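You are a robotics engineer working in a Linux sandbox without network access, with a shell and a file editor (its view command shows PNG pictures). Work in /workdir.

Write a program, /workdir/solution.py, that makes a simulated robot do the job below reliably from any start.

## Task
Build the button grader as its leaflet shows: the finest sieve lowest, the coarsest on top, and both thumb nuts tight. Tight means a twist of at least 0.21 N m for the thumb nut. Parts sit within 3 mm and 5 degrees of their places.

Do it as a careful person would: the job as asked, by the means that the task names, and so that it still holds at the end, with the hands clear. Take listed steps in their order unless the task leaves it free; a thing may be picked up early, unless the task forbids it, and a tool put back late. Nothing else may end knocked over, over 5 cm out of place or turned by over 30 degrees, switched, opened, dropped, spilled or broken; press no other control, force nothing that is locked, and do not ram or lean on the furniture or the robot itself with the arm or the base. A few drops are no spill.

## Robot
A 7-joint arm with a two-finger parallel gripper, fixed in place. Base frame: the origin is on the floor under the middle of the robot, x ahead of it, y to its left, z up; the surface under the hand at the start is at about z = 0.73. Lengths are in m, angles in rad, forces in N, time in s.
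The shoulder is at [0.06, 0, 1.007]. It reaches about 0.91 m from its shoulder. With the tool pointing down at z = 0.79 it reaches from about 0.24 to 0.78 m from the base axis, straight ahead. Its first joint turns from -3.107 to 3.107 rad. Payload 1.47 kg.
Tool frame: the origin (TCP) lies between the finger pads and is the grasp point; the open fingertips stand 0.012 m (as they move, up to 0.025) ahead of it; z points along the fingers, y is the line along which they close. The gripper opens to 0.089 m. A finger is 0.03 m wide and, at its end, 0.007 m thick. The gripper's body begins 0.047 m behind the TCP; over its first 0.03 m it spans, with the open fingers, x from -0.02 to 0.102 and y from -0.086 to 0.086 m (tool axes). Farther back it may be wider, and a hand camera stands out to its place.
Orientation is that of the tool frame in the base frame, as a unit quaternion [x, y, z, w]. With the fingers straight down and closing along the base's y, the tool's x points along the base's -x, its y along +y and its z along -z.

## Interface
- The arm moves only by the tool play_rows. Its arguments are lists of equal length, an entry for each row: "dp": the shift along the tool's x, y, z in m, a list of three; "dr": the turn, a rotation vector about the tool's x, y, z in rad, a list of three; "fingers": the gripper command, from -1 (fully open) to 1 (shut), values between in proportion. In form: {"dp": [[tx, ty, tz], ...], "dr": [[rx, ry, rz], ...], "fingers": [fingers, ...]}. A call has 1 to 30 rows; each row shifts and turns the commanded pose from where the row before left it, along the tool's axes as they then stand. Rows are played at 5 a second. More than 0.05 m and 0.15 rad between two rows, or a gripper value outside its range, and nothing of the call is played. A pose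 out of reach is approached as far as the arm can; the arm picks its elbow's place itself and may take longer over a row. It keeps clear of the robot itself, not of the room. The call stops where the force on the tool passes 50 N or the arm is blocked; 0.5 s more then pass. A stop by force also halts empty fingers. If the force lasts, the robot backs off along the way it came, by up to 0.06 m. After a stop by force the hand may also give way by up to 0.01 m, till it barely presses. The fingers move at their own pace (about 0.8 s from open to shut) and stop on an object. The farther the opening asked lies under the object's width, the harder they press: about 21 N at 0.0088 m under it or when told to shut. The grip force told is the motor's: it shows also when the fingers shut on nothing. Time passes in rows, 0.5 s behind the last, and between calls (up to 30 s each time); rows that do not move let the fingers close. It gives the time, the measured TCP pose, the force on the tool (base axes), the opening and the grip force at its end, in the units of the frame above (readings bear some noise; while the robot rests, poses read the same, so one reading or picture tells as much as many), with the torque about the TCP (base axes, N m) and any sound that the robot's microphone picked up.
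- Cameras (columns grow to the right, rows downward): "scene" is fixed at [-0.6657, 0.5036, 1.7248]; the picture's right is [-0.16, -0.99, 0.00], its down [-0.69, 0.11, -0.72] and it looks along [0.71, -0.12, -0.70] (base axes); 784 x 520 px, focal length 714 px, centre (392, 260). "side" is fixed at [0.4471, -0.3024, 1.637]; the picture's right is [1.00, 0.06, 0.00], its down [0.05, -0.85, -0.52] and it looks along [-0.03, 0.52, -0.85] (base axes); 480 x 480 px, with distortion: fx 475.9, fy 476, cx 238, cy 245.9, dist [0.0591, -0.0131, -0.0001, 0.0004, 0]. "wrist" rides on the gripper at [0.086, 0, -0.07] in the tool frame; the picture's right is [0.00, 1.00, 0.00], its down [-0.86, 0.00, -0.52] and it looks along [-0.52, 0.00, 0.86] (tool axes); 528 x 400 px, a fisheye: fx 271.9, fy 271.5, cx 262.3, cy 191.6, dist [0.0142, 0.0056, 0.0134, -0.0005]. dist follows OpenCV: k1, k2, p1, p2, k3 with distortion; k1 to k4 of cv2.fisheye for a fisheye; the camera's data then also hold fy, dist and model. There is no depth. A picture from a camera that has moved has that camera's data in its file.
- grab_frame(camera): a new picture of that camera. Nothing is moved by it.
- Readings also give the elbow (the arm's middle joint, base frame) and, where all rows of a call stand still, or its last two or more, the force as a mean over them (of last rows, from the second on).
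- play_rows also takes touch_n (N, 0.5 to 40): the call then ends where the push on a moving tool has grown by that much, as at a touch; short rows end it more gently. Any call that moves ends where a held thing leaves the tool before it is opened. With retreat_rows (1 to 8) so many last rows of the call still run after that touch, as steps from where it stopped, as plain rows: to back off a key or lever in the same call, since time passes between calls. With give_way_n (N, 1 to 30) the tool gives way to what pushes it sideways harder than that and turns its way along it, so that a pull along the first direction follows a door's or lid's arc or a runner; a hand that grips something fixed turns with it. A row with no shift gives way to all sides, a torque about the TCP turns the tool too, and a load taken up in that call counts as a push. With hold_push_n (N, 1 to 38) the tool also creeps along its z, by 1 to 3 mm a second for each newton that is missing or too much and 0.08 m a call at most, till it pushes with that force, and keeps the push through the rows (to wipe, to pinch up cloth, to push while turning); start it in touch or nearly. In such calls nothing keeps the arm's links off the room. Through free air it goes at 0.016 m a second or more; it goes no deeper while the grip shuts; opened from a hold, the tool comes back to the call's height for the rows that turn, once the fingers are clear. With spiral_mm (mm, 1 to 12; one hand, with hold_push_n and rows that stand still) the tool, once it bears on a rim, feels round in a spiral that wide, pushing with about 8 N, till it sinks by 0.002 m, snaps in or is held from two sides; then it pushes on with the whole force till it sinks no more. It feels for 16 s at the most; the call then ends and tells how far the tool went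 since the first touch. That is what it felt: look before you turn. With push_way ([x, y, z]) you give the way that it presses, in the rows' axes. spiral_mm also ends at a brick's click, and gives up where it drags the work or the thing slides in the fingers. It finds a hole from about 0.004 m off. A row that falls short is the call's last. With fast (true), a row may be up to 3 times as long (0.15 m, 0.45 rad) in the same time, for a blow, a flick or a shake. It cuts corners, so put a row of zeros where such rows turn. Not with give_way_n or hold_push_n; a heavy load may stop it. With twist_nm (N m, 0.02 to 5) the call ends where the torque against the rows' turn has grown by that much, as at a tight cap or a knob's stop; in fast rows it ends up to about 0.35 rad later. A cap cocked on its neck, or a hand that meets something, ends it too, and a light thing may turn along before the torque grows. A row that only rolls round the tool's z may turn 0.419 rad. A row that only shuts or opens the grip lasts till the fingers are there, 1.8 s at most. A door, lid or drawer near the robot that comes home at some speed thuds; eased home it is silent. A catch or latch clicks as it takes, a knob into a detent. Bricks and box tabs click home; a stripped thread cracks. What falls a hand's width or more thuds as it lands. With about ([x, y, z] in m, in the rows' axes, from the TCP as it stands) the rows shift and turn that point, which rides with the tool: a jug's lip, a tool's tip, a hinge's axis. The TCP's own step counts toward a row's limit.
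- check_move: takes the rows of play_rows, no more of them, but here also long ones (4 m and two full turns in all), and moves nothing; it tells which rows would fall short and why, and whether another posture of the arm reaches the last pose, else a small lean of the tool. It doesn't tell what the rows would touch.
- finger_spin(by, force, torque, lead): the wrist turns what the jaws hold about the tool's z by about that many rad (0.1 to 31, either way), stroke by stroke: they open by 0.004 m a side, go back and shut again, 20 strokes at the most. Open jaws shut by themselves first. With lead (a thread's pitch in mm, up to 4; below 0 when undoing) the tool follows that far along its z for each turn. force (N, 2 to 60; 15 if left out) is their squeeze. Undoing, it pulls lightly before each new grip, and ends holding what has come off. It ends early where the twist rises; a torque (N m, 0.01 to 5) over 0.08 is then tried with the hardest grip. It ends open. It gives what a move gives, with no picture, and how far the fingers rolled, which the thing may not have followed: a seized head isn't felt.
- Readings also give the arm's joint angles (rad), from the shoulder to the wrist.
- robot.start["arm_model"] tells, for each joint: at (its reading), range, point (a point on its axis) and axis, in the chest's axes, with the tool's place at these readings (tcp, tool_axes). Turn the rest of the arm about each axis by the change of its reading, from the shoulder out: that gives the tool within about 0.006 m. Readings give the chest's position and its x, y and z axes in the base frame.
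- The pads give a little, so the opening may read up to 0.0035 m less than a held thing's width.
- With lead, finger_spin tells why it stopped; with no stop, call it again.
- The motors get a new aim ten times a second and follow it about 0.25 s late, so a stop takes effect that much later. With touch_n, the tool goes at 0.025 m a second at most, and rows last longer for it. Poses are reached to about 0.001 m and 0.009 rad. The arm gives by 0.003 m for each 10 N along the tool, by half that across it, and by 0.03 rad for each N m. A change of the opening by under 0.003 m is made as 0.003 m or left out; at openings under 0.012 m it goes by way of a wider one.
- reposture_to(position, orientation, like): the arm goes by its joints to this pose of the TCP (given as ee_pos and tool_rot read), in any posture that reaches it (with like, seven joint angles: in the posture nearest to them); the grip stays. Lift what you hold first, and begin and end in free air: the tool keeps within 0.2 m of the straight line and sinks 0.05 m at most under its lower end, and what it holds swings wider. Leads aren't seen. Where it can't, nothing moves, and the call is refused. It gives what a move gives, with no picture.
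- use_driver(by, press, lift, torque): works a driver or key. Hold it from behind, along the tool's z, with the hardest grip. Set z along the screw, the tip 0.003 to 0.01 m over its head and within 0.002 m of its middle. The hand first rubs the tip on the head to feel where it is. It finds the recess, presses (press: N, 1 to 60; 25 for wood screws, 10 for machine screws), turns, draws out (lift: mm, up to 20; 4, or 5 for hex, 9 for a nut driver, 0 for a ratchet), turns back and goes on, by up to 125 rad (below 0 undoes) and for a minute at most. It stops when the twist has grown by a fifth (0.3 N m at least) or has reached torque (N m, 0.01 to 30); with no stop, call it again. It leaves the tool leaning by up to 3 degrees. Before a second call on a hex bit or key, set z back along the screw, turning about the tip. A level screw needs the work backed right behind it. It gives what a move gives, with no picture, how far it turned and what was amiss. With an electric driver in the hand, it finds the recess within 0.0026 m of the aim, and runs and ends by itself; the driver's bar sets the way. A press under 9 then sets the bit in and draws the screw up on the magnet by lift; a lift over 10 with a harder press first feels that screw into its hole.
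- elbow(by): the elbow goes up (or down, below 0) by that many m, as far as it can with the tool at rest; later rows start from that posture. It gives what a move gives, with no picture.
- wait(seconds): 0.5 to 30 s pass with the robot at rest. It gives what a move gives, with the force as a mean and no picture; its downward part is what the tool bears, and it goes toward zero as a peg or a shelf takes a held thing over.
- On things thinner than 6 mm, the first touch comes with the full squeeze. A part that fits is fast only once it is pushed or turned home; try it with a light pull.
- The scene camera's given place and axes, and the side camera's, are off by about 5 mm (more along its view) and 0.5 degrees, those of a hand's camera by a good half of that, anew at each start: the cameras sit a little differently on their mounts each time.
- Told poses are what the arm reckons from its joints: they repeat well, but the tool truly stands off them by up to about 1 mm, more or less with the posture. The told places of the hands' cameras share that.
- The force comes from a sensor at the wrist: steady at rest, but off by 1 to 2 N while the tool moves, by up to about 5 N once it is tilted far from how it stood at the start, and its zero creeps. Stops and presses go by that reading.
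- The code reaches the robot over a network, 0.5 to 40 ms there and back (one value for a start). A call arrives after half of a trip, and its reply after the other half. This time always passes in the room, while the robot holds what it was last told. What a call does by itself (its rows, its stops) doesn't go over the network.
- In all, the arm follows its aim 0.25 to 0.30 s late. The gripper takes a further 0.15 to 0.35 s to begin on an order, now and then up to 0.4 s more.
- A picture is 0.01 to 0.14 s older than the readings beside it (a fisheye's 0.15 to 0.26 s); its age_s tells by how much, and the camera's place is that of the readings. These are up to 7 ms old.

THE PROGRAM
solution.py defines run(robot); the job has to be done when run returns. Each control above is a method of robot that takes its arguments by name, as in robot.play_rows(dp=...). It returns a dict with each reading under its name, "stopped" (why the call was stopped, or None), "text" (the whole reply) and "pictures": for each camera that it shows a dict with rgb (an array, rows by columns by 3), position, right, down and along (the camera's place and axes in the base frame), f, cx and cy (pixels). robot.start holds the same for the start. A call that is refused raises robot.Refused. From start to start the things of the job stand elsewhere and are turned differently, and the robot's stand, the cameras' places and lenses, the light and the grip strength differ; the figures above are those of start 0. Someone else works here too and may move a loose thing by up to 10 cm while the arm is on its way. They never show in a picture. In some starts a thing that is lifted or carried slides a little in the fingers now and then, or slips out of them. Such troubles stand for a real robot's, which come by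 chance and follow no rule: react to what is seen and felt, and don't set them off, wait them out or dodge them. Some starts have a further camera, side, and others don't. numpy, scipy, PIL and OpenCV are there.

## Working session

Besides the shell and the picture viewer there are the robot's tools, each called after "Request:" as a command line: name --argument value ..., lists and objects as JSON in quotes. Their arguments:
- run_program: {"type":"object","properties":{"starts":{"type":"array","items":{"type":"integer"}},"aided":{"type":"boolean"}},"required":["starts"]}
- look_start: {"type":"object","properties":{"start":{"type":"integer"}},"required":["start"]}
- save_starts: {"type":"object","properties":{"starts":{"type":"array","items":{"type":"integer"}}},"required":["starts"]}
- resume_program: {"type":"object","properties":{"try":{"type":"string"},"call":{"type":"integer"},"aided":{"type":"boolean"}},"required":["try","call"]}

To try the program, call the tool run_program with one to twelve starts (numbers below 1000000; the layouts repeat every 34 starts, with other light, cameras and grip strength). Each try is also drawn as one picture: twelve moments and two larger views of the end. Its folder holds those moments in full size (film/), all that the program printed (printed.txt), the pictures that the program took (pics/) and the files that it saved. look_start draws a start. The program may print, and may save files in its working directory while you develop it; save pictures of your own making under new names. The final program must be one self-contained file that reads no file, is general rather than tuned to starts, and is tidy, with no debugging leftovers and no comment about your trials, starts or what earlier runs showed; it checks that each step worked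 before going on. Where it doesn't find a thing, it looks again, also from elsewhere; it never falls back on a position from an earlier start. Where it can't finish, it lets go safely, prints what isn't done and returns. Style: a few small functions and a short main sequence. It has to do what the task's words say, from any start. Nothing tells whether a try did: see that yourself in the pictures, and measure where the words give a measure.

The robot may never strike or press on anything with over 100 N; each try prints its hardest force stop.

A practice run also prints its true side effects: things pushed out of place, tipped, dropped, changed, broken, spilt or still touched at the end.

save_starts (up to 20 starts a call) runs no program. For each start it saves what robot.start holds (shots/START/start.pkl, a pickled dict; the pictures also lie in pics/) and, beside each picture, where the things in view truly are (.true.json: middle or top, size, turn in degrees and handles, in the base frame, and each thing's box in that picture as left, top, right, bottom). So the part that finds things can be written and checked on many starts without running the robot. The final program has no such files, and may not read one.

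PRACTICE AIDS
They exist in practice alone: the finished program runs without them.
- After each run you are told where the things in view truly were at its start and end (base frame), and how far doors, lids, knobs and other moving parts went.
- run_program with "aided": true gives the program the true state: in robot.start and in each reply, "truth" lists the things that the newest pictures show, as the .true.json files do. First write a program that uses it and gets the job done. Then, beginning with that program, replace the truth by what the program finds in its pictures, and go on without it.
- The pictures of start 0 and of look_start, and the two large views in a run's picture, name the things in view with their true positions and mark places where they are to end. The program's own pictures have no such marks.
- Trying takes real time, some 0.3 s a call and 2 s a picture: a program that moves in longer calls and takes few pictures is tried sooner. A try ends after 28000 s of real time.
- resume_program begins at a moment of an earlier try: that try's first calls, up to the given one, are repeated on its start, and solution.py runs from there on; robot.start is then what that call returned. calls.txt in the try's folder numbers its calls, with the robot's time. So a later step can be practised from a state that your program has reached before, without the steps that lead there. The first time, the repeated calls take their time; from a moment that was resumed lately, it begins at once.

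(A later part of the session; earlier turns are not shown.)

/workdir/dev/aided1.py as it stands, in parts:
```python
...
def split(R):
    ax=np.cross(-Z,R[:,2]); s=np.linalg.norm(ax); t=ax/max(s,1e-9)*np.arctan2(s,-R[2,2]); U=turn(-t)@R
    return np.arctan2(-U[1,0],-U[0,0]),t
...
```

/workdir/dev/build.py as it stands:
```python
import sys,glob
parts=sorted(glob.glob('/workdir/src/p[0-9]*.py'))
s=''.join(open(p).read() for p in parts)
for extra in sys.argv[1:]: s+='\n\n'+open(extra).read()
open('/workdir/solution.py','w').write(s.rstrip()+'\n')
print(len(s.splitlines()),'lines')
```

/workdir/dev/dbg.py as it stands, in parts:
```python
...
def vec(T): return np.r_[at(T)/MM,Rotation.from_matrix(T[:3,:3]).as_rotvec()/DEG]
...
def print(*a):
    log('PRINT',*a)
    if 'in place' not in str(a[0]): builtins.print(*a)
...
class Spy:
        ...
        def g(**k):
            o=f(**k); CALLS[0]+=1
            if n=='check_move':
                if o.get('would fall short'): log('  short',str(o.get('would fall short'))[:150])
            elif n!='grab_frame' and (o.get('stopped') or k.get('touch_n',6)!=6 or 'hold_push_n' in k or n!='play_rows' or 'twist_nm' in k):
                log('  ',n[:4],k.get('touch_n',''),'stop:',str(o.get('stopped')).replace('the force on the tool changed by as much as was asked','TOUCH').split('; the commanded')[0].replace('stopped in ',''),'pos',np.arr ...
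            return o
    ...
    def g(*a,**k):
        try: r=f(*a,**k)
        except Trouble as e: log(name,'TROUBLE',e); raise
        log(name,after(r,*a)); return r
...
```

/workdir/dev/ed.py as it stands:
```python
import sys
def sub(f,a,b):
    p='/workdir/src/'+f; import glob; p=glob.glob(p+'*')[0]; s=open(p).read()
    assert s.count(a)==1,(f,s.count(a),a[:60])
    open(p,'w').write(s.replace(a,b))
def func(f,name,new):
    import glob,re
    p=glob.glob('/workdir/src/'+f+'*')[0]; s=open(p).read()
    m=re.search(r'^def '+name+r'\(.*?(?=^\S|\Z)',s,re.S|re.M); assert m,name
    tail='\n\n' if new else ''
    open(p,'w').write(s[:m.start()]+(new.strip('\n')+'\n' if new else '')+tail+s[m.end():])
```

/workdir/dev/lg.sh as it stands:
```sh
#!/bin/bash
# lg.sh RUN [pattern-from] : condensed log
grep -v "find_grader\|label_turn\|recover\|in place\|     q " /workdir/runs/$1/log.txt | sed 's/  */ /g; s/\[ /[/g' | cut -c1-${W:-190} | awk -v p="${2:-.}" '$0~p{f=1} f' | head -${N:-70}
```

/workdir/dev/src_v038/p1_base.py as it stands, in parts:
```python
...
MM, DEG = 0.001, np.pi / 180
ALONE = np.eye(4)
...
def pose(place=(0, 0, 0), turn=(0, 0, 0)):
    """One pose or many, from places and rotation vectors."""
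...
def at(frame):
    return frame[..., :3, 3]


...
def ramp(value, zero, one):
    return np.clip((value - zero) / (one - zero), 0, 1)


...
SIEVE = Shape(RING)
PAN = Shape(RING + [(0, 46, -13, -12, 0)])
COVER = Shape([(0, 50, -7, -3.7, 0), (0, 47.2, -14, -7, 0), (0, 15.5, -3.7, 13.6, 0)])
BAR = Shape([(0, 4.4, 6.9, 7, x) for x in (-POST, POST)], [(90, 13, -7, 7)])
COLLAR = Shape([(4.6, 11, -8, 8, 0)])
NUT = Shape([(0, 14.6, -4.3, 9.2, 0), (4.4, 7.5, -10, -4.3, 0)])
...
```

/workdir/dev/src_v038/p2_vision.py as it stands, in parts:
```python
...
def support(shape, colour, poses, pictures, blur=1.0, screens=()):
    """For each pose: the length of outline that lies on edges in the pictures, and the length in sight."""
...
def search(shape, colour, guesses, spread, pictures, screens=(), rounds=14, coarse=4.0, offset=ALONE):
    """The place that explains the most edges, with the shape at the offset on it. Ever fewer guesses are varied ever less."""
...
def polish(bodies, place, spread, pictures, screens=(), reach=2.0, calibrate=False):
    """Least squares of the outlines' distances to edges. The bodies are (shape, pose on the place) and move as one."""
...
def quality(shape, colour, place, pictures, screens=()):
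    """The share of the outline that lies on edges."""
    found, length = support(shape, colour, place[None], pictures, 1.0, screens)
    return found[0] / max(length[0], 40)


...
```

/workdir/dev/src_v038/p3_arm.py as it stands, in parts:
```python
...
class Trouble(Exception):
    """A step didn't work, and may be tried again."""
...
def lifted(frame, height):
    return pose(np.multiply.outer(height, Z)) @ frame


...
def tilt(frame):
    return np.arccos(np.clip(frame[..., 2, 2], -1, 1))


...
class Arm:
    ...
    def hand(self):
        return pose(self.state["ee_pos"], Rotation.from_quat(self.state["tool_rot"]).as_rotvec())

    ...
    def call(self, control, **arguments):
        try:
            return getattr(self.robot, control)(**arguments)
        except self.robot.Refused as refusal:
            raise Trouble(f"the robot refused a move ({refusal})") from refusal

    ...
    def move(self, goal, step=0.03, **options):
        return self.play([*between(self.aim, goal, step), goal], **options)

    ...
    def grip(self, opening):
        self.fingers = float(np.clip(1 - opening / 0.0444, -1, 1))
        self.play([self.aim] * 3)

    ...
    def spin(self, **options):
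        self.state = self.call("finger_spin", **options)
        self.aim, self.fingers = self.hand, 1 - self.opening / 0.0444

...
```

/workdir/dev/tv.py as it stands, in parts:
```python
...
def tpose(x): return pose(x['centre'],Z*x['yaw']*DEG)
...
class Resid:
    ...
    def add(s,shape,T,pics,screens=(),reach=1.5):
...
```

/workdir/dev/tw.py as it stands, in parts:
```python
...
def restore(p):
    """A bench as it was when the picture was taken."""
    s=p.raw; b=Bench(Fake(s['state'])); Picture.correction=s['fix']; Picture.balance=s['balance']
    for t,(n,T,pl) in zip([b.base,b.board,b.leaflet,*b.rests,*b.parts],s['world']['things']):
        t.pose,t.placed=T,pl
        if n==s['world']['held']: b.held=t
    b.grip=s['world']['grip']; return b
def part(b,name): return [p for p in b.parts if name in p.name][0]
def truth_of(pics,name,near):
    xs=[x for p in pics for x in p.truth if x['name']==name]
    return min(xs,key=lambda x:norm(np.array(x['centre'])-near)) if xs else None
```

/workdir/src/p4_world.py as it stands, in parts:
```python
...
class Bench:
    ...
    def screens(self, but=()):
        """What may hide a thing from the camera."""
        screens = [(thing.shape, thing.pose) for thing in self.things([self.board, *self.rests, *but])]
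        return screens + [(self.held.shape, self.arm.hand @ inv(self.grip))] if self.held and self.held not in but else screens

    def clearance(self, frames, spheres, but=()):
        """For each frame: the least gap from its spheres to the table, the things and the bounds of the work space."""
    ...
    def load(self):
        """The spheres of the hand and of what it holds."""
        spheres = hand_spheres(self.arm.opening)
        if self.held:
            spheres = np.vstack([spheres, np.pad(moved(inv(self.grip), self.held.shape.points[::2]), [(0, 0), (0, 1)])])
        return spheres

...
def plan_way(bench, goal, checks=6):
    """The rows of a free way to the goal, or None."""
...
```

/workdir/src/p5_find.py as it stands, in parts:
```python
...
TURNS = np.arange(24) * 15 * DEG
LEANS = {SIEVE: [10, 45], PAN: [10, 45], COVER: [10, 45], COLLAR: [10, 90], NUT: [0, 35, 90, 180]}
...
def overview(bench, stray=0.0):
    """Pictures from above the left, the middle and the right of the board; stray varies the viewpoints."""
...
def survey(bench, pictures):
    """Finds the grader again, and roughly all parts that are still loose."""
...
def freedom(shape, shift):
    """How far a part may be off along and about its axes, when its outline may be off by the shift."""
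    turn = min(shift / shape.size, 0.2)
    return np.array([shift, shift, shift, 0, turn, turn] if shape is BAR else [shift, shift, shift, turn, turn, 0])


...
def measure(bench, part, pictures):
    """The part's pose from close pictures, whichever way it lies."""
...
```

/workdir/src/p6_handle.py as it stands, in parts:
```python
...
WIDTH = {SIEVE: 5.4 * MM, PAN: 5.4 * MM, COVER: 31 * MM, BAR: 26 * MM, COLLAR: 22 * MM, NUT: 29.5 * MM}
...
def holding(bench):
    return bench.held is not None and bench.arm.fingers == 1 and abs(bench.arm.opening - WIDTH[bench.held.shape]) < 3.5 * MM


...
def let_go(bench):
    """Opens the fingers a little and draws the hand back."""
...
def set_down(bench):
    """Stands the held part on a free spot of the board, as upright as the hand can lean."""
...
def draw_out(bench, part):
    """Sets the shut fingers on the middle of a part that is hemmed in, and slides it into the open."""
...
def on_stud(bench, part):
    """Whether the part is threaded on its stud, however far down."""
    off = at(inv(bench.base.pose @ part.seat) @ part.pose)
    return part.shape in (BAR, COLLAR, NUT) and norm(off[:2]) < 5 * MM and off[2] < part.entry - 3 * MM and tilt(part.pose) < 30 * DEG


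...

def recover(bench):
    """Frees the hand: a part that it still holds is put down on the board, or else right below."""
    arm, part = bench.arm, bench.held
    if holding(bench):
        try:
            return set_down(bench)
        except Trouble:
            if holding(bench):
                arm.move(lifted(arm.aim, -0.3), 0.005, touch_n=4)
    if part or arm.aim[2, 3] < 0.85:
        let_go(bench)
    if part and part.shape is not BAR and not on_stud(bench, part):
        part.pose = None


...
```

Request:
resume_program --try "037_start204" --call 633 --aided true

```text
start 204: the program ran to its end; ended at 1140 s after 65 calls; force stops 0; side effects: none; picture: runs/040_start204/film.png
truly, at the start (base frame, m): catch pan middle [0.709, 0.206, 0.753], turned 129.0 degrees; blue sieve middle [0.112, 0.385, 0.753], turned -42.0 degrees; green sieve middle [0.537, 0.276, 0.753], turned -45.0 degrees; yellow sieve middle [0.18, 0.633, 0.753], turned -45.0 degrees; orange sieve middle [0.375, 0.15, 0.753], turned -41.0 degrees; red sieve middle [0.276, 0.537, 0.753], turned -45.0 degrees; sieve cover middle [0.025, 0.532, 0.753], turned 173.0 degrees; clamp bar middle [0.279, 0.279, 0.758], turned -45.0 degrees; spacer collar middle [0.526, 0.11, 0.747], turned -31.0 degrees; spacer collar middle [0.577, 0.187, 0.747], turned -44.0 degrees; thumb nut middle [0.629, 0.112, 0.749], turned -105.0 degrees; thumb nut middle [0.58, -0.05, 0.74], turned 28.0 degrees; grader board middle [0.354, 0.354, 0.74], turned -45.0 degrees; grader base middle [0.389, 0.389, 0.846], turned -45.0 degrees
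truly, at the end (base frame, m): catch pan middle [0.389, 0.389, 0.769], turned -9.0 degrees; blue sieve middle [0.389, 0.389, 0.79], turned -45.0 degrees; green sieve middle [0.389, 0.388, 0.811], turned 134.0 degrees; yellow sieve middle [0.389, 0.389, 0.832], turned -45.0 degrees; orange sieve middle [0.39, 0.39, 0.853], turned -45.0 degrees; red sieve middle [0.389, 0.39, 0.874], turned -45.0 degrees; sieve cover middle [0.389, 0.39, 0.895], turned 125.0 degrees; clamp bar middle [0.389, 0.389, 0.917], turned -45.0 degrees; spacer collar middle [0.526, 0.11, 0.747], turned -31.0 degrees; spacer collar middle [0.577, 0.187, 0.747], turned -44.0 degrees; thumb nut middle [0.629, 0.112, 0.749], turned -105.0 degrees; thumb nut middle [0.58, -0.05, 0.74], turned 28.0 degrees; grader base middle [0.389, 0.389, 0.846], turned -45.0 degrees; grader board middle [0.354, 0.354, 0.74], turned -45.0 degrees; button grader leaflet middle [0.61, 0.544, 0.863], turned -34.0 degrees
placed 8 calls 65 pics 8 cpu 6 t 1140.1
```

Request:
resume_program --try "037_start210" --call 501 --aided true

```text
start 210: the program ran to its end; ended at 933 s after 61 calls; force stops 0; side effects: none; picture: runs/041_start210/film.png
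truly, at the start (base frame, m): catch pan middle [0.74, 0.192, 0.753], turned 164.0 degrees; blue sieve middle [0.161, 0.407, 0.753], turned -117.0 degrees; green sieve middle [0.573, 0.311, 0.753], turned -45.0 degrees; yellow sieve middle [0.216, 0.668, 0.753], turned -45.0 degrees; orange sieve middle [0.47, 0.209, 0.753], turned -45.0 degrees; red sieve middle [0.311, 0.573, 0.753], turned -45.0 degrees; sieve cover middle [0.097, 0.573, 0.753], turned 57.0 degrees; clamp bar middle [0.315, 0.315, 0.758], turned -45.0 degrees; spacer collar middle [0.647, 0.142, 0.747], turned -34.0 degrees; spacer collar middle [0.539, 0.126, 0.747], turned -82.0 degrees; thumb nut middle [0.584, -0.006, 0.749], turned 56.0 degrees; thumb nut middle [0.521, 0.074, 0.749], turned 39.0 degrees; grader base middle [0.424, 0.424, 0.846], turned -45.0 degrees; grader board middle [0.389, 0.389, 0.74], turned -45.0 degrees
truly, at the end (base frame, m): catch pan middle [0.424, 0.425, 0.769], turned 60.0 degrees; blue sieve middle [0.424, 0.425, 0.79], turned -45.0 degrees; green sieve middle [0.424, 0.425, 0.811], turned -45.0 degrees; yellow sieve middle [0.425, 0.425, 0.832], turned -45.0 degrees; orange sieve middle [0.425, 0.424, 0.853], turned -45.0 degrees; red sieve middle [0.424, 0.424, 0.874], turned -45.0 degrees; sieve cover middle [0.425, 0.424, 0.895], turned -143.0 degrees; clamp bar middle [0.317, 0.315, 0.758], turned -47.0 degrees; spacer collar middle [0.647, 0.142, 0.747], turned -34.0 degrees; spacer collar middle [0.539, 0.126, 0.747], turned -82.0 degrees; thumb nut middle [0.584, -0.006, 0.749], turned 56.0 degrees; thumb nut middle [0.521, 0.074, 0.749], turned 39.0 degrees; grader base middle [0.424, 0.424, 0.846], turned -45.0 degrees; grader board middle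 [0.389, 0.389, 0.74], turned -45.0 degrees; button grader leaflet middle [0.664, 0.556, 0.863], turned -38.0 degrees
placed 7 calls 61 pics 11 cpu 10 t 932.8
```

Request:
resume_program --try "037_start209" --call 818 --aided true

```text
start 209: the program ran to its end; ended at 1665 s after 60 calls; force stops 0; side effects: none; picture: runs/042_start209/film.png
truly, at the start (base frame, m): catch pan middle [0.576, -0.396, 0.753], turned 15.0 degrees; blue sieve middle [0.35, 0.12, 0.753], turned 82.0 degrees; green sieve middle [0.525, -0.235, 0.753], turned -90.0 degrees; yellow sieve middle [0.525, 0.27, 0.753], turned -90.0 degrees; orange sieve middle [0.364, -0.244, 0.753], turned -169.0 degrees; red sieve middle [0.525, 0.135, 0.753], turned -90.0 degrees; sieve cover middle [0.38, 0.27, 0.753], turned -90.0 degrees; clamp bar middle [0.345, -0.05, 0.758], turned -90.0 degrees; spacer collar middle [0.377, -0.455, 0.747], turned -150.0 degrees; spacer collar middle [0.469, -0.493, 0.738], turned -154.0 degrees; thumb nut middle [0.31, -0.457, 0.749], turned 92.0 degrees; thumb nut middle [0.427, -0.393, 0.749], turned -175.0 degrees; grader base middle [0.5, -0.05, 0.846], turned -90.0 degrees; grader board middle [0.45, -0.05, 0.74], turned -90.0 degrees; button grader leaflet middle [0.779, -0.029, 0.863], turned -74.0 degrees
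truly, at the end (base frame, m): catch pan middle [0.501, -0.05, 0.769], turned -47.0 degrees; blue sieve middle [0.501, -0.05, 0.79], turned -92.0 degrees; green sieve middle [0.501, -0.051, 0.811], turned -90.0 degrees; yellow sieve middle [0.525, 0.27, 0.753], turned -90.0 degrees; orange sieve middle [0.364, -0.244, 0.753], turned -169.0 degrees; red sieve middle [0.525, 0.135, 0.753], turned -90.0 degrees; sieve cover middle [0.38, 0.27, 0.753], turned -90.0 degrees; clamp bar middle [0.345, -0.05, 0.758], turned -90.0 degrees; spacer collar middle [0.377, -0.455, 0.747], turned -150.0 degrees; spacer collar middle [0.469, -0.493, 0.738], turned -154.0 degrees; thumb nut middle [0.31, -0.457, 0.749], turned 92.0 degrees; thumb nut middle [0.427, -0.393, 0.749], turned -175.0 degrees; grader base middle [0.5, -0.05, 0.846], turned -90.0 degrees; grader board middle [0.45, -0.05, 0.74], turned -90.0 degrees; button grader leaflet middle [0.779, -0.029, 0.863], turned -74.0 degrees
placed 3 calls 60 pics 12 cpu 16 t 1664.8
```

```bash
cd /workdir/dev; for r in 040_start204 041_start210 042_start209; do echo == $r; N=22 W=175 ./lg.sh $r; done
```

```text
== 040_start204
[c7 p2 cpu2] examine clamp bar at [328.5 328.9 746. ] tilt 0.0 yaw -40.5 | err [-0.5 -0.1 0. ] ttilt 0 tyaw -40.0
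[c11 p2 cpu3] play 3 stop: row 15: TOUCH pos [329.9 328.7 781.1] F [2.5 -1.2 1.1] Mz 0.030 w 0.0 t 1063.7 
[c12 p2 cpu3] play stop: None pos [139.7 439.6 781.3] F [3.7 -2.9 4.9] Mz 0.050 w 0.0 t 1070.3 
[c19 p4 cpu3] examine clamp bar at [138.5 440.2 746. ] tilt 0.0 yaw -40.2 | err [-0.5 0.2 0. ] ttilt 0 tyaw -40.0
[c26 p5 cpu3] play 5 stop: None pos [138.9 440.8 770.7] F [0.6 -1. -0.2] Mz -0.020 w 45.6 t 1087.6 
[c27 p5 cpu3] close_on clamp bar at [139.1 440.4 746.6] tilt 0.3 yaw -40.4 | err [0.1 0.4 0.6] ttilt 0 tyaw -40.0 part-in-hand [-0.3 0. 23.9] lean 0.0 w 26.0 hand lean 0
[c29 p6 cpu4] measure_grip clamp bar at [138.4 439.9 787.3] tilt 0.2 yaw -40.4 | err [-0.6 -0.1 1.3] ttilt 0 tyaw -40.0 part-in-hand [-0.2 -0.2 23.6] lean 0.1 w 26.0
[c32 p7 cpu4] measure_grip clamp bar at [328.5 327.8 974.1] tilt 0.4 yaw -45.0 | err [-0.5 -0.2 1.1] ttilt 0 tyaw -45.0 part-in-hand [-0.1 -0.1 23.2] lean 0.5 w 26.0
[c36 p7 cpu4] play 3 stop: row 11: TOUCH pos [388.2 389.7 960.1] F [0.3 -1.2 -1.8] Mz 0.000 w 26.0 t 1106.3 
[c39 p7 cpu4] play 3 stop: row 3: TOUCH pos [388.7 388.9 960.9] F [0.8 -0.7 -2.1] Mz -0.020 w 26.0 t 1109.6 
[c42 p7 cpu4] play 3 stop: row 3: TOUCH pos [388.8 389.1 960. ] F [0.6 -0.7 -1.5] Mz 0.010 w 26.0 t 1112.8 
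[c45 p7 cpu4] play 3 stop: row 3: TOUCH pos [389.1 389.1 960. ] F [0.4 -1.2 -1.5] Mz 0.020 w 26.0 t 1116.1 
[c48 p7 cpu4] play 3 stop: row 3: TOUCH pos [388.9 389. 958.8] F [0.8 -1.1 -1.5] Mz -0.030 w 26.0 t 1119.4 
[c51 p7 cpu4] play 3 stop: row 3: TOUCH pos [389.2 389.3 960.1] F [1.1 -0.6 -1.7] Mz -0.010 w 26.0 t 1122.6 
[c54 p7 cpu4] play 3 stop: row 3: TOUCH pos [389.4 389.5 959.5] F [0.8 -1.1 -2. ] Mz -0.010 w 26.0 t 1125.8 
[c57 p7 cpu4] play 3 stop: row 3: TOUCH pos [389.2 389. 958.8] F [0.5 -1.3 -1.4] Mz -0.030 w 26.0 t 1129.2 
[c60 p7 cpu4] play 3 stop: row 8: TOUCH pos [388.5 388.6 941.6] F [0.6 -1.2 -2.2] Mz -0.030 w 26.0 t 1133.6 
[c60 p7 cpu4] lower 
[c64 p8 cpu6] confirm clamp bar True off [-0.7 0.2 1.4 0. 0. 0.3] at [388.1 389.5 918.4] tilt 0.0 yaw -44.7 | err [-0.9 0.5 1.4] ttilt 0 tyaw -45.0
== 041_start210
[c1 p0 cpu0] repo stop: None pos [354.8 200.5 855.4] F [0.2 0.4 0.5] Mz 0.040 w 45.6 t 830.9 
[c2 p0 cpu0] repo stop: None pos [354.8 200.5 855.3] F [0. 0.4 0.2] Mz 0.020 w 45.6 t 832.9 
[c3 p0 cpu0] repo stop: None pos [354.8 200.5 855.3] F [0.4 0.3 0.3] Mz 0.030 w 45.6 t 834.8 
[c10 p2 cpu3] examine cover at [347.6 348.5 767. ] tilt 20.5 yaw 42.6 | err [0.6 -0.5 -1. ] ttilt 21 tyaw 18.0
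[c18 p3 cpu4] play 5 stop: None pos [336.4 351.5 798.5] F [-0.5 -0.1 1.1] Mz 0.030 w 51.7 t 864.7 
[c19 p3 cpu4] close_on cover at [347. 348.3 767.4] tilt 20.7 yaw 42.6 | err [0. -0.7 -0.6] ttilt 21 tyaw 18.0 part-in-hand [0.7 0. 33.3] lean 36.0 w 31.6 hand lean 21
[c21 p4 cpu4] measure_grip cover at [349.1 348.8 808.1] tilt 22.0 yaw 41.7 | err [2.1 0.8 0.1] ttilt 21 tyaw 18.0 part-in-hand [-1.4 0.4 33.7] lean 37.4 w 31.6
[c24 p4 cpu4] play 3 stop: None pos [202.3 509.2 787.3] F [0. 0.5 2. ] Mz 0.010 w 31.6 t 877.3 
[c27 p4 cpu4] set_down 
[c34 p6 cpu7] examine cover at [197.9 493.6 753. ] tilt 0.0 yaw -179.7 | err [-0.1 -0.4 0. ] ttilt 0 tyaw -98.0
[c41 p7 cpu7] play 5 stop: None pos [198.6 493.4 780.5] F [-0.2 -0.1 0.6] Mz 0.010 w 51.3 t 907.3 
[c42 p7 cpu7] close_on cover at [198.6 493.7 753.4] tilt 0.3 yaw -179.5 | err [0.6 -0.3 0.4] ttilt 0 tyaw -98.0 part-in-hand [0.4 -0. 27.2] lean 0.0 w 31.3 hand lean 0
[c44 p8 cpu7] measure_grip cover at [198.8 493.3 792.5] tilt 0.5 yaw -179.9 | err [-0.2 -0.7 0.5] ttilt 0 tyaw -97.0 part-in-hand [-0. 0.1 27.3] lean 0.6 w 31.3
[c47 p9 cpu7] measure_grip cover at [336.7 335.5 915.4] tilt 0.2 yaw 135.9 | err [-0.3 -0.5 0.4] ttilt 1 tyaw -142.0 part-in-hand [0. 0.3 27.5] lean 0.5 w 31.3
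[c50 p10 cpu8] measure_grip cover at [425. 425. 915.4] tilt 0.9 yaw 134.6 | err [-0. 0. 0.4] ttilt 0 tyaw -143.0 part-in-hand [0.4 -0. 27.6] lean 0.6 w 31.3
[c56 p10 cpu9] play 3 stop: row 6: TOUCH pos [424.7 424.1 922.7] F [-0.6 -0.2 1.1] Mz 0.010 w 31.3 t 926.6 
[c56 p10 cpu9] lower 
[c60 p11 cpu10] confirm cover True off [0.3 0.3 -1.1 -0.7 0.9 179.7] at [424.8 424.1 893.9] tilt 0.7 yaw 134.6 | err [-0.2 0.1 -1.1] ttilt 0 tyaw -143.0
== 042_start209
[c7 p2 cpu6] examine green sieve at [422.1 -45.3 783.1] tilt 53.5 yaw 172.3 | err [0.1 -0.3 0.1] ttilt 54 tyaw -94.0
[c11 p2 cpu7] play 3 stop: row 16: TOUCH pos [422.1 -45.6 812.1] F [-0.1 -0.2 0.9] Mz 0.020 w 0.0 t 1592.2 
[c12 p2 cpu7] play stop: None pos [373.8 140.2 779.4] F [0.7 -0.3 1.1] Mz 0.010 w 0.0 t 1598.8 
[c20 p4 cpu10] examine green sieve at [390.2 99.6 750.7] tilt 10.2 yaw -82.1 | err [-1.8 3.6 -2.3] ttilt 0 tyaw -79.0
[c27 p5 cpu10] play 5 stop: None pos [435.3 104.4 777.6] F [0.6 0.1 0.7] Mz 0.000 w 25.0 t 1626.5 
[c28 p5 cpu10] close_on green sieve at [390.6 95.5 753.2] tilt 9.8 yaw -82.3 | err [-1.4 -0.5 0.2] ttilt 0 tyaw -79.0 part-in-hand [-0.6 47.3 21.4] lean 0.0 w 6.1 hand lean 10
[c30 p6 cpu11] measure_grip green sieve at [390.7 95.7 791. ] tilt 7.4 yaw -78.6 | err [-0.3 -1.3 1. ] ttilt 4 tyaw -79.0 part-in-hand [-0.6 47.8 23. ] lean 3.3 w 5.8
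[c33 p7 cpu11] measure_grip green sieve at [375.3 -49. 831. ] tilt 0.6 yaw -90.2 | err [0.3 -1. 1. ] ttilt 6 tyaw -91.0 part-in-hand [-0.9 47.2 23.1] lean 2.7 w 5.8
[c36 p8 cpu13] measure_grip green sieve at [501.6 -51.1 832.8] tilt 4.6 yaw -91.1 | err [1.6 -1.1 2.8] ttilt 6 tyaw -91.0 part-in-hand [-0.4 46.4 21.5] lean 7.4 w 5.8
[c40 p8 cpu13] play 3 stop: row 4: TOUCH pos [546.4 -49.4 840.5] F [0.2 0. 0.7] Mz -0.010 w 5.8 t 1644.4 
[c41 p9 cpu14] measure_grip green sieve at [499.6 -49.4 820.1] tilt 1.0 yaw -90.7 | err [0.6 -0.4 3.1] ttilt 2 tyaw -90.0 part-in-hand [-0.8 46.8 20.5] lean 8.4 w 5.8
[c45 p9 cpu14] play 3 stop: row 3: TOUCH pos [546.4 -50.4 841.1] F [0.6 -0.1 0.5] Mz -0.010 w 5.8 t 1648.8 
[c46 p10 cpu14] measure_grip green sieve at [499.5 -50.9 819.6] tilt 0.9 yaw -89.7 | err [0.5 0.1 2.6] ttilt 1 tyaw -89.0 part-in-hand [-1. 47. 21.2] lean 7.7 w 5.8
[c50 p10 cpu14] play 3 stop: row 3: TOUCH pos [546.1 -48.3 841.7] F [0.5 0. 0.5] Mz -0.020 w 5.8 t 1653.3 
[c51 p11 cpu15] measure_grip green sieve at [498.7 -48.2 819. ] tilt 0.3 yaw -89.8 | err [-0.3 -0.2 1. ] ttilt 1 tyaw -89.0 part-in-hand [-1.4 47.8 21.8] lean 7.9 w 5.8
[c55 p11 cpu15] play 3 stop: row 5: TOUCH pos [547.5 -51. 835.7] F [0.3 0.2 1. ] Mz 0.000 w 5.8 t 1658.1 
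[c55 p11 cpu15] lower 
[c59 p12 cpu16] confirm green sieve True off [1. 1.1 1. 0.1 -0.3 -0.7] at [499.7 -51.4 812. ] tilt 0.3 yaw -90.8 | err [-1.3 -0.4 1. ] ttilt 0 tyaw -90.0
```

```bash
cd /workdir/dev; grep " q " /workdir/runs/042_start209/log.txt | head -5; cat > u16.py <<'EOF'
from tw import *
P=load('042_start209'); b=restore(P[3]); g=part(b,'green'); print(vec(g.pose))
x=truth_of(P[2:4],'green sieve',at(g.pose)); T=tpose(x); pics=P[2:4]; sc=b.screens([g])
print('true q',quality(SIEVE,'green',polish([(SIEVE,ALONE)],T,freedom(SIEVE,2*MM),pics,sc),pics,sc))
p0=g.pose
for leans in ([10,45],[0,10,45]):
  LEANS[SIEVE]=leans
  for k in range(4):
    g.pose=p0; t=time.time(); F=measure(b,g,pics); print(leans,(at(F)-x['centre'])/MM,round(tilt(F)/DEG,1),round(quality(SIEVE,'green',F,pics,sc),2),round(time.time()-t,1))
EOF
python u16.py
```

```text
[c7 p2 cpu5]      q measure green 0.53
[c20 p4 cpu9]      q measure green 0.37
[c24 p5 cpu10]      q close_on green 0.28
[c30 p6 cpu11]      q measure_grip green 0.36
[c33 p7 cpu11]      q measure_grip green 0.38
[372.97 138.26 783.09 -77.83  -5.68 154.58]
true q 0.501619475646601
[10, 45] [-6.27  8.09  2.59] 10.3 0.31 2.0
[10, 45] [-3.54  2.44  8.07] 4.0 0.31 2.2
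[10, 45] [-1.81  1.81  3.29] 0.0 0.38 2.2
[10, 45] [ 0.3  -0.07  0.  ] 0.0 0.51 2.1Traceback (most recent call last):
  File "/workdir/dev/u16.py", line 9, in <module>
    g.pose=p0; t=time.time(); F=measure(b,g,pics); print(leans,(at(F)-x['centre'])/MM,round(tilt(F)/DEG,1),round(quality(SIEVE,'green',F,pics,sc),2),round(time.time()-t,1))
                                ~~~~~~~^^^^^^^^^^
  File "<string>", line 183, in measure
tw.Trouble: it isn't where it was seen
```

```bash
cd /workdir/dev; ls -d /workdir/runs/03[1-9]* | xargs -n1 basename | tr '\n' ' '; cat > u17.py <<'EOF'
from tw import *
import collections
exec(open(sys.argv[2]).read()) if len(sys.argv)>2 else None
R=np.random.default_rng(1); res=collections.defaultdict(list); T0=time.time()
for run in sys.argv[1].split(','):
    P=load(run); done=set()
    for k,p in enumerate(P):
        if p.tag=='close_on':
            j=k
            while P[j-1].tag in('look','close_on'): j-=1
            pics=[q for q in P[j:k] if q.tag=='look']
            if not pics: continue
            b=restore(p); g=[q for q in b.parts if not q.placed][0]
            if g.name in done: continue
            done.add(g.name); true=g.pose; pics=pics[:3 if g.shape.size<.03 else 2]
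            for far in (15,30,50):
                a=R.uniform(0,7); g.pose=pose(at(true)+far*MM*np.array([np.cos(a),np.sin(a),0])) if g.shape is not BAR else pose(far*MM*np.array([np.cos(a),np.sin(a),0]))@true
                try:
                    F=measure(b,g,pics); e=norm(at(F)-at(true))/MM; et=abs(tilt(F)-tilt(true))/DEG
                    r='ok' if e<2.5 and et<6 else 'BAD'
                    if r=='BAD': print(run,g.name,far,'err %.1f tilt %.0f q %.2f'%(e,et,quality(g.shape,g.colour,F,pics,b.screens([g]))),'true q %.2f'%quality(g.shape,g.colour,true,pics,b.screens([g])))
                except Trouble: r='no'
                res[g.name.split()[-1],far].append(r)
            g.pose=true
for k in sorted(res): print(k,dict(collections.Counter(res[k])))
print(time.time()-T0)
EOF
export OMP_NUM_THREADS=1; (python u17.py 039_start1006,036_start131 > o1.txt &  python u17.py 036_start225,036_start245 > o2.txt; wait); cat o1.txt o2.txt
```

```text
031_start112 031_start117 031_start125 031_start127 031_start129 031_start130 031_start131 031_start132 031_start135 031_start94 036_start131 036_start223 036_start224 036_start225 036_start230 036_start245 036_start255 036_start777777 037_start204 037_start205 037_start209 037_start210 037_start211 037_start212 037_start216 037_start217 038_start1000 038_start1001 038_start1002 038_start1003 038_start1004 038_start1005 038_start1006 038_start1007 038_start1008 038_start1009 039_start1006 039_start1006 yellow sieve 50 err 7.3 tilt 5 q 0.43 true q 0.62
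039_start1006 orange sieve 50 err 12.1 tilt 8 q 0.33 true q 0.58
036_start131 green sieve 50 err 7.3 tilt 4 q 0.29 true q 0.51
036_start131 clamp bar 30 err 17.4 tilt 0 q 0.52 true q 0.73
('bar', 15) {'ok': 2}
('bar', 30) {'no': 1, 'BAD': 1}
('bar', 50) {'no': 2}
('collar', 15) {'ok': 4}
('collar', 30) {'no': 3, 'ok': 1}
('collar', 50) {'no': 4}
('cover', 15) {'ok': 2}
('cover', 30) {'ok': 2}
('cover', 50) {'no': 2}
('nut', 15) {'ok': 4}
('nut', 30) {'no': 4}
('nut', 50) {'no': 4}
('pan', 15) {'ok': 2}
('pan', 30) {'ok': 2}
('pan', 50) {'ok': 1, 'no': 1}
('sieve', 15) {'ok': 10}
('sieve', 30) {'ok': 10}
('sieve', 50) {'ok': 7, 'BAD': 3}
102.23814225196838
036_start225 blue sieve 50 err 8.3 tilt 9 q 0.34 true q 0.49
036_start225 yellow sieve 50 err 6.0 tilt 8 q 0.41 true q 0.65
036_start225 orange sieve 50 err 16.1 tilt 5 q 0.34 true q 0.62
036_start245 catch pan 50 err 4.7 tilt 8 q 0.46 true q 0.68
036_start245 blue sieve 50 err 6.5 tilt 6 q 0.38 true q 0.57
036_start245 green sieve 50 err 5.8 tilt 8 q 0.38 true q 0.53
036_start245 red sieve 50 err 4.7 tilt 4 q 0.48 true q 0.59
036_start245 clamp bar 30 err 19.4 tilt 0 q 0.51 true q 0.76
('bar', 15) {'ok': 2}
('bar', 30) {'no': 1, 'BAD': 1}
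('bar', 50) {'no': 2}
('collar', 15) {'ok': 4}
('collar', 30) {'no': 4}
('collar', 50) {'no': 4}
('cover', 15) {'ok': 2}
('cover', 30) {'ok': 2}
('cover', 50) {'no': 2}
('nut', 15) {'ok': 4}
('nut', 30) {'no': 3, 'ok': 1}
('nut', 50) {'no': 4}
('pan', 15) {'ok': 2}
('pan', 30) {'ok': 2}
('pan', 50) {'no': 1, 'BAD': 1}
('sieve', 15) {'ok': 10}
('sieve', 30) {'ok': 10}
('sieve', 50) {'BAD': 6, 'ok': 4}
101.73179244995117
```

```bash
cd /workdir/dev; grep -n "def best_fit" -A 16 ../src/p5_find.py; grep -n "^LEANS" ../src/p5_find.py; grep -n "def draw_out" -A 20 ../src/p6_handle.py
```

```text
161:def best_fit(bench, part, pictures):
162-    """Each way that the part may lie is fitted by itself; one that floats or sinks into something counts for less."""
163-    shape, screens, found = part.shape, bench.screens([part]), part.pose
164-
165-    def merit(place):
166-        on_edges, length = support(shape, part.colour, place[None], pictures, 1.0, screens)
167-        gap = bench.clearance(place[None], shape.dots, [part])
168-        return ((on_edges - 0.2 * length) * (1 - 0.3 * ramp(abs(gap), 2 * MM, 4 * MM)))[0]
169-
170-    for shift, coarse in (6 * MM, 4.0), (3 * MM, 2.0):
171-        starts = [[found]] + [pose(at(found)) @ spin(TURNS[::2]) @ spin(lean * DEG, Y) for lean in LEANS.get(shape, [])]
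172-        found = max((search(shape, part.colour, start, freedom(shape, shift), pictures, screens, 9, coarse) for start in starts), key=merit)
173-    return found
174-
175-
176-def measure(bench, part, pictures):
177-    """The part's pose from close pictures, whichever way it lies."""
5:LEANS = {SIEVE: [10, 45], PAN: [10, 45], COVER: [10, 45], COLLAR: [10, 90], NUT: [0, 35, 90, 180]}
189:def draw_out(bench, part):
190-    """Sets the shut fingers on the middle of a part that is hemmed in, and slides it into the open."""
191-    arm, spheres = bench.arm, hand_spheres(0)
192-    turn, lean = grid(TURNS, np.arange(-50, 31, 10) * DEG).T
193-    hands = tool(turn, lean, at(part.pose)) @ pose(np.outer(np.sign(lean), -0.015 * X) - fingertip(0) * Z)
194-    hands = hands[np.argsort(abs(lean) + abs(attitude(hands)[1]) / 6)]
195-    arm.grip(0)
196-    for way in slides(bench, part)[:20]:
197-        course = pose([*way, 0.03 * Z, 0.06 * Z])[:, None] @ hands
198-        good = (reachable(course) & (bench.clearance(course, spheres, [part, bench.board]) > 5 * MM)).all(0)
199-        if good.any():
200-            hand = hands[good][travel(bench, lifted(hands[good], 0.06))]
201-            arm.move(lifted(hand, -0.012), 0.004, touch_n=3)
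202-            arm.play(pose(np.linspace(0, way[-1], 30)) @ arm.aim, hold_push_n=5, push_way=(-Z @ hand[:3, :3]).tolist())
203-            arm.aim, part.pose = arm.hand, pose(way[-1]) @ part.pose
204-            return arm.move(lifted(arm.aim, 0.07), 0.02)
205-    raise Trouble("there is no room to take it")
206-
207-
208-def lower(bench, part, turn):
209-    """Lowers the held part onto its seat by touch; where it lands on a rim, it is tried a little to each side."""
```

```bash
cd /workdir/dev; python - <<'EOF'
from ed import *
func('p5','best_fit','''
def best_fit(bench, part, pictures):
    """Each way that the part may lie is fitted by itself, till its place has settled; one that floats or sinks counts for less."""
    shape, screens, found = part.shape, bench.screens([part]), part.pose

    def merit(place):
        on_edges, length = support(shape, part.colour, place[None], pictures, 1.0, screens)
        gap = bench.clearance(place[None], shape.dots, [part])
        return ((on_edges - 0.2 * length) * (1 - 0.3 * ramp(abs(gap), 2 * MM, 4 * MM)))[0]

    def refit(place, shift, coarse):
        starts = [[place]] + [pose(at(place)) @ spin(TURNS[::2]) @ spin(lean * DEG, Y) for lean in LEANS.get(shape, [])]
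        if shape is BAR:
            starts.append(place @ pose(np.outer(np.linspace(-0.1, 0.1, 26), X)))
        return max((search(shape, part.colour, start, freedom(shape, shift), pictures, screens, 9, coarse) for start in starts), key=merit)

    for _ in range(4):
        before, found = found, refit(found, 6 * MM, 4.0)
        if norm(at(found) - at(before)) < 6 * MM:
            break
    return refit(found, 3 * MM, 2.0)
''')
sub('p5','LEANS = {SIEVE: [10, 45], PAN: [10, 45], COVER: [10, 45],','LEANS = {SIEVE: [5, 45], PAN: [5, 45], COVER: [5, 45],')
EOF
sed -i 's/for far in (15,30,50)/for far in (25,45,65)/' u17.py
export OMP_NUM_THREADS=1; (python u17.py 039_start1006,036_start131 > o1.txt &  python u17.py 036_start225,036_start245 > o2.txt; wait); cat o1.txt o2.txt | tr '\n' ';'
```

```text
036_start131 right collar 25 err 52.9 tilt 0 q 0.63 true q 0.66;('bar', 25) {'ok': 2};('bar', 45) {'no': 2};('bar', 65) {'no': 2};('collar', 25) {'no': 2, 'BAD': 1, 'ok': 1};('collar', 45) {'no': 4};('collar', 65) {'no': 4};('cover', 25) {'ok': 2};('cover', 45) {'ok': 2};('cover', 65) {'no': 2};('nut', 25) {'ok': 3, 'no': 1};('nut', 45) {'no': 3, 'ok': 1};('nut', 65) {'no': 4};('pan', 25) {'ok': 2};('pan', 45) {'ok': 2};('pan', 65) {'no': 1, 'ok': 1};('sieve', 25) {'ok': 10};('sieve', 45) {'ok': 10};('sieve', 65) {'no': 9, 'ok': 1};280.5242075920105;036_start225 cover 65 err 80.1 tilt 81 q 0.44 true q 0.67;036_start245 right collar 65 err 124.6 tilt 28 q 0.38 true q 0.64;036_start245 right thumb nut 45 err 68.6 tilt 0 q 0.42 true q 0.45;036_start245 right thumb nut 65 err 68.4 tilt 0 q 0.41 true q 0.45;('bar', 25) {'ok': 2};('bar', 45) {'no': 2};('bar', 65) {'no': 2};('collar', 25) {'ok': 3, 'no': 1};('collar', 45) {'no': 4};('collar', 65) {'no': 3, 'BAD': 1};('cover', 25)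 {'ok': 2};('cover', 45) {'ok': 2};('cover', 65) {'BAD': 1, 'no': 1};('nut', 25) {'ok': 4};('nut', 45) {'no': 1, 'ok': 2, 'BAD': 1};('nut', 65) {'no': 3, 'BAD': 1};('pan', 25) {'ok': 2};('pan', 45) {'ok': 2};('pan', 65) {'no': 1, 'ok': 1};('sieve', 25) {'ok': 10};('sieve', 45) {'ok': 10};('sieve', 65) {'no': 7, 'ok': 3};251.0992567539215;
```

```bash
cd /workdir/dev; python - <<'EOF'
from ed import *
func('p6','recover','''
def recover(bench, part):
    """Frees the hand: a part that it still holds is put down on the board, or else right below. A lost part is sought afresh."""
    arm = bench.arm
    if holding(bench):
        try:
            return set_down(bench)
        except Trouble:
            if holding(bench):
                arm.move(lifted(arm.aim, -0.3), 0.005, touch_n=4)
    if bench.held or arm.aim[2, 3] < 0.85:
        let_go(bench)
    if part.pose is not None and part.shape is not BAR and not on_stud(bench, part):
        part.pose = None
''')
sub('p6','            recover(bench)\n','            recover(bench, part)\n')
sub('p6','''        draw_out(bench, part)
        return False
''','''        draw_out(bench, part)
        survey(bench, overview(bench))
        return False
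''')
EOF
cat > drop.py <<'EOF'
DROPPED={}; _travel=travel; DR=[None]
def travel(bench,goals):
    part,arm=bench.held,bench.arm
    if DR[0] is None: DR[0]=np.random.default_rng(int(abs(arm.robot.start['ee_pos'][0])*1e5))
    if part and sys._getframe(1).f_code.co_name in('put_on','set_down') and DROPPED.get(part.name,0)<2 and len(goals) and DR[0].random()<PD.get(part.shape,.25):
        rows=plan_way(bench,goals[0])
        if rows is not None and len(rows)>3:
            DROPPED[part.name]=DROPPED.get(part.name,0)+1
            k=int(DR[0].integers(2,min(len(rows),27))); rows=np.array([*rows,*[rows[-1]]*4])[:k+3]
            r=arm.rows(rows); r['fingers'][k-2:]=[float(1-(WIDTH[part.shape]+.008)/.0444)]*(len(rows)-k+2)
            arm.state=arm.call('play_rows',**r); arm.aim=arm.hand; arm.grip(0)
            raise Trouble(f"TEST DROP at {(at(inv(bench.base.pose)@arm.hand@inv(bench.grip))/MM).round()}")
    return _travel(bench,goals)
PD={SIEVE:.12,PAN:.2,COVER:.25,BAR:.4,COLLAR:.4,NUT:.4}
EOF
python build.py dbg.py drop.py
```

```text
1347 lines
```

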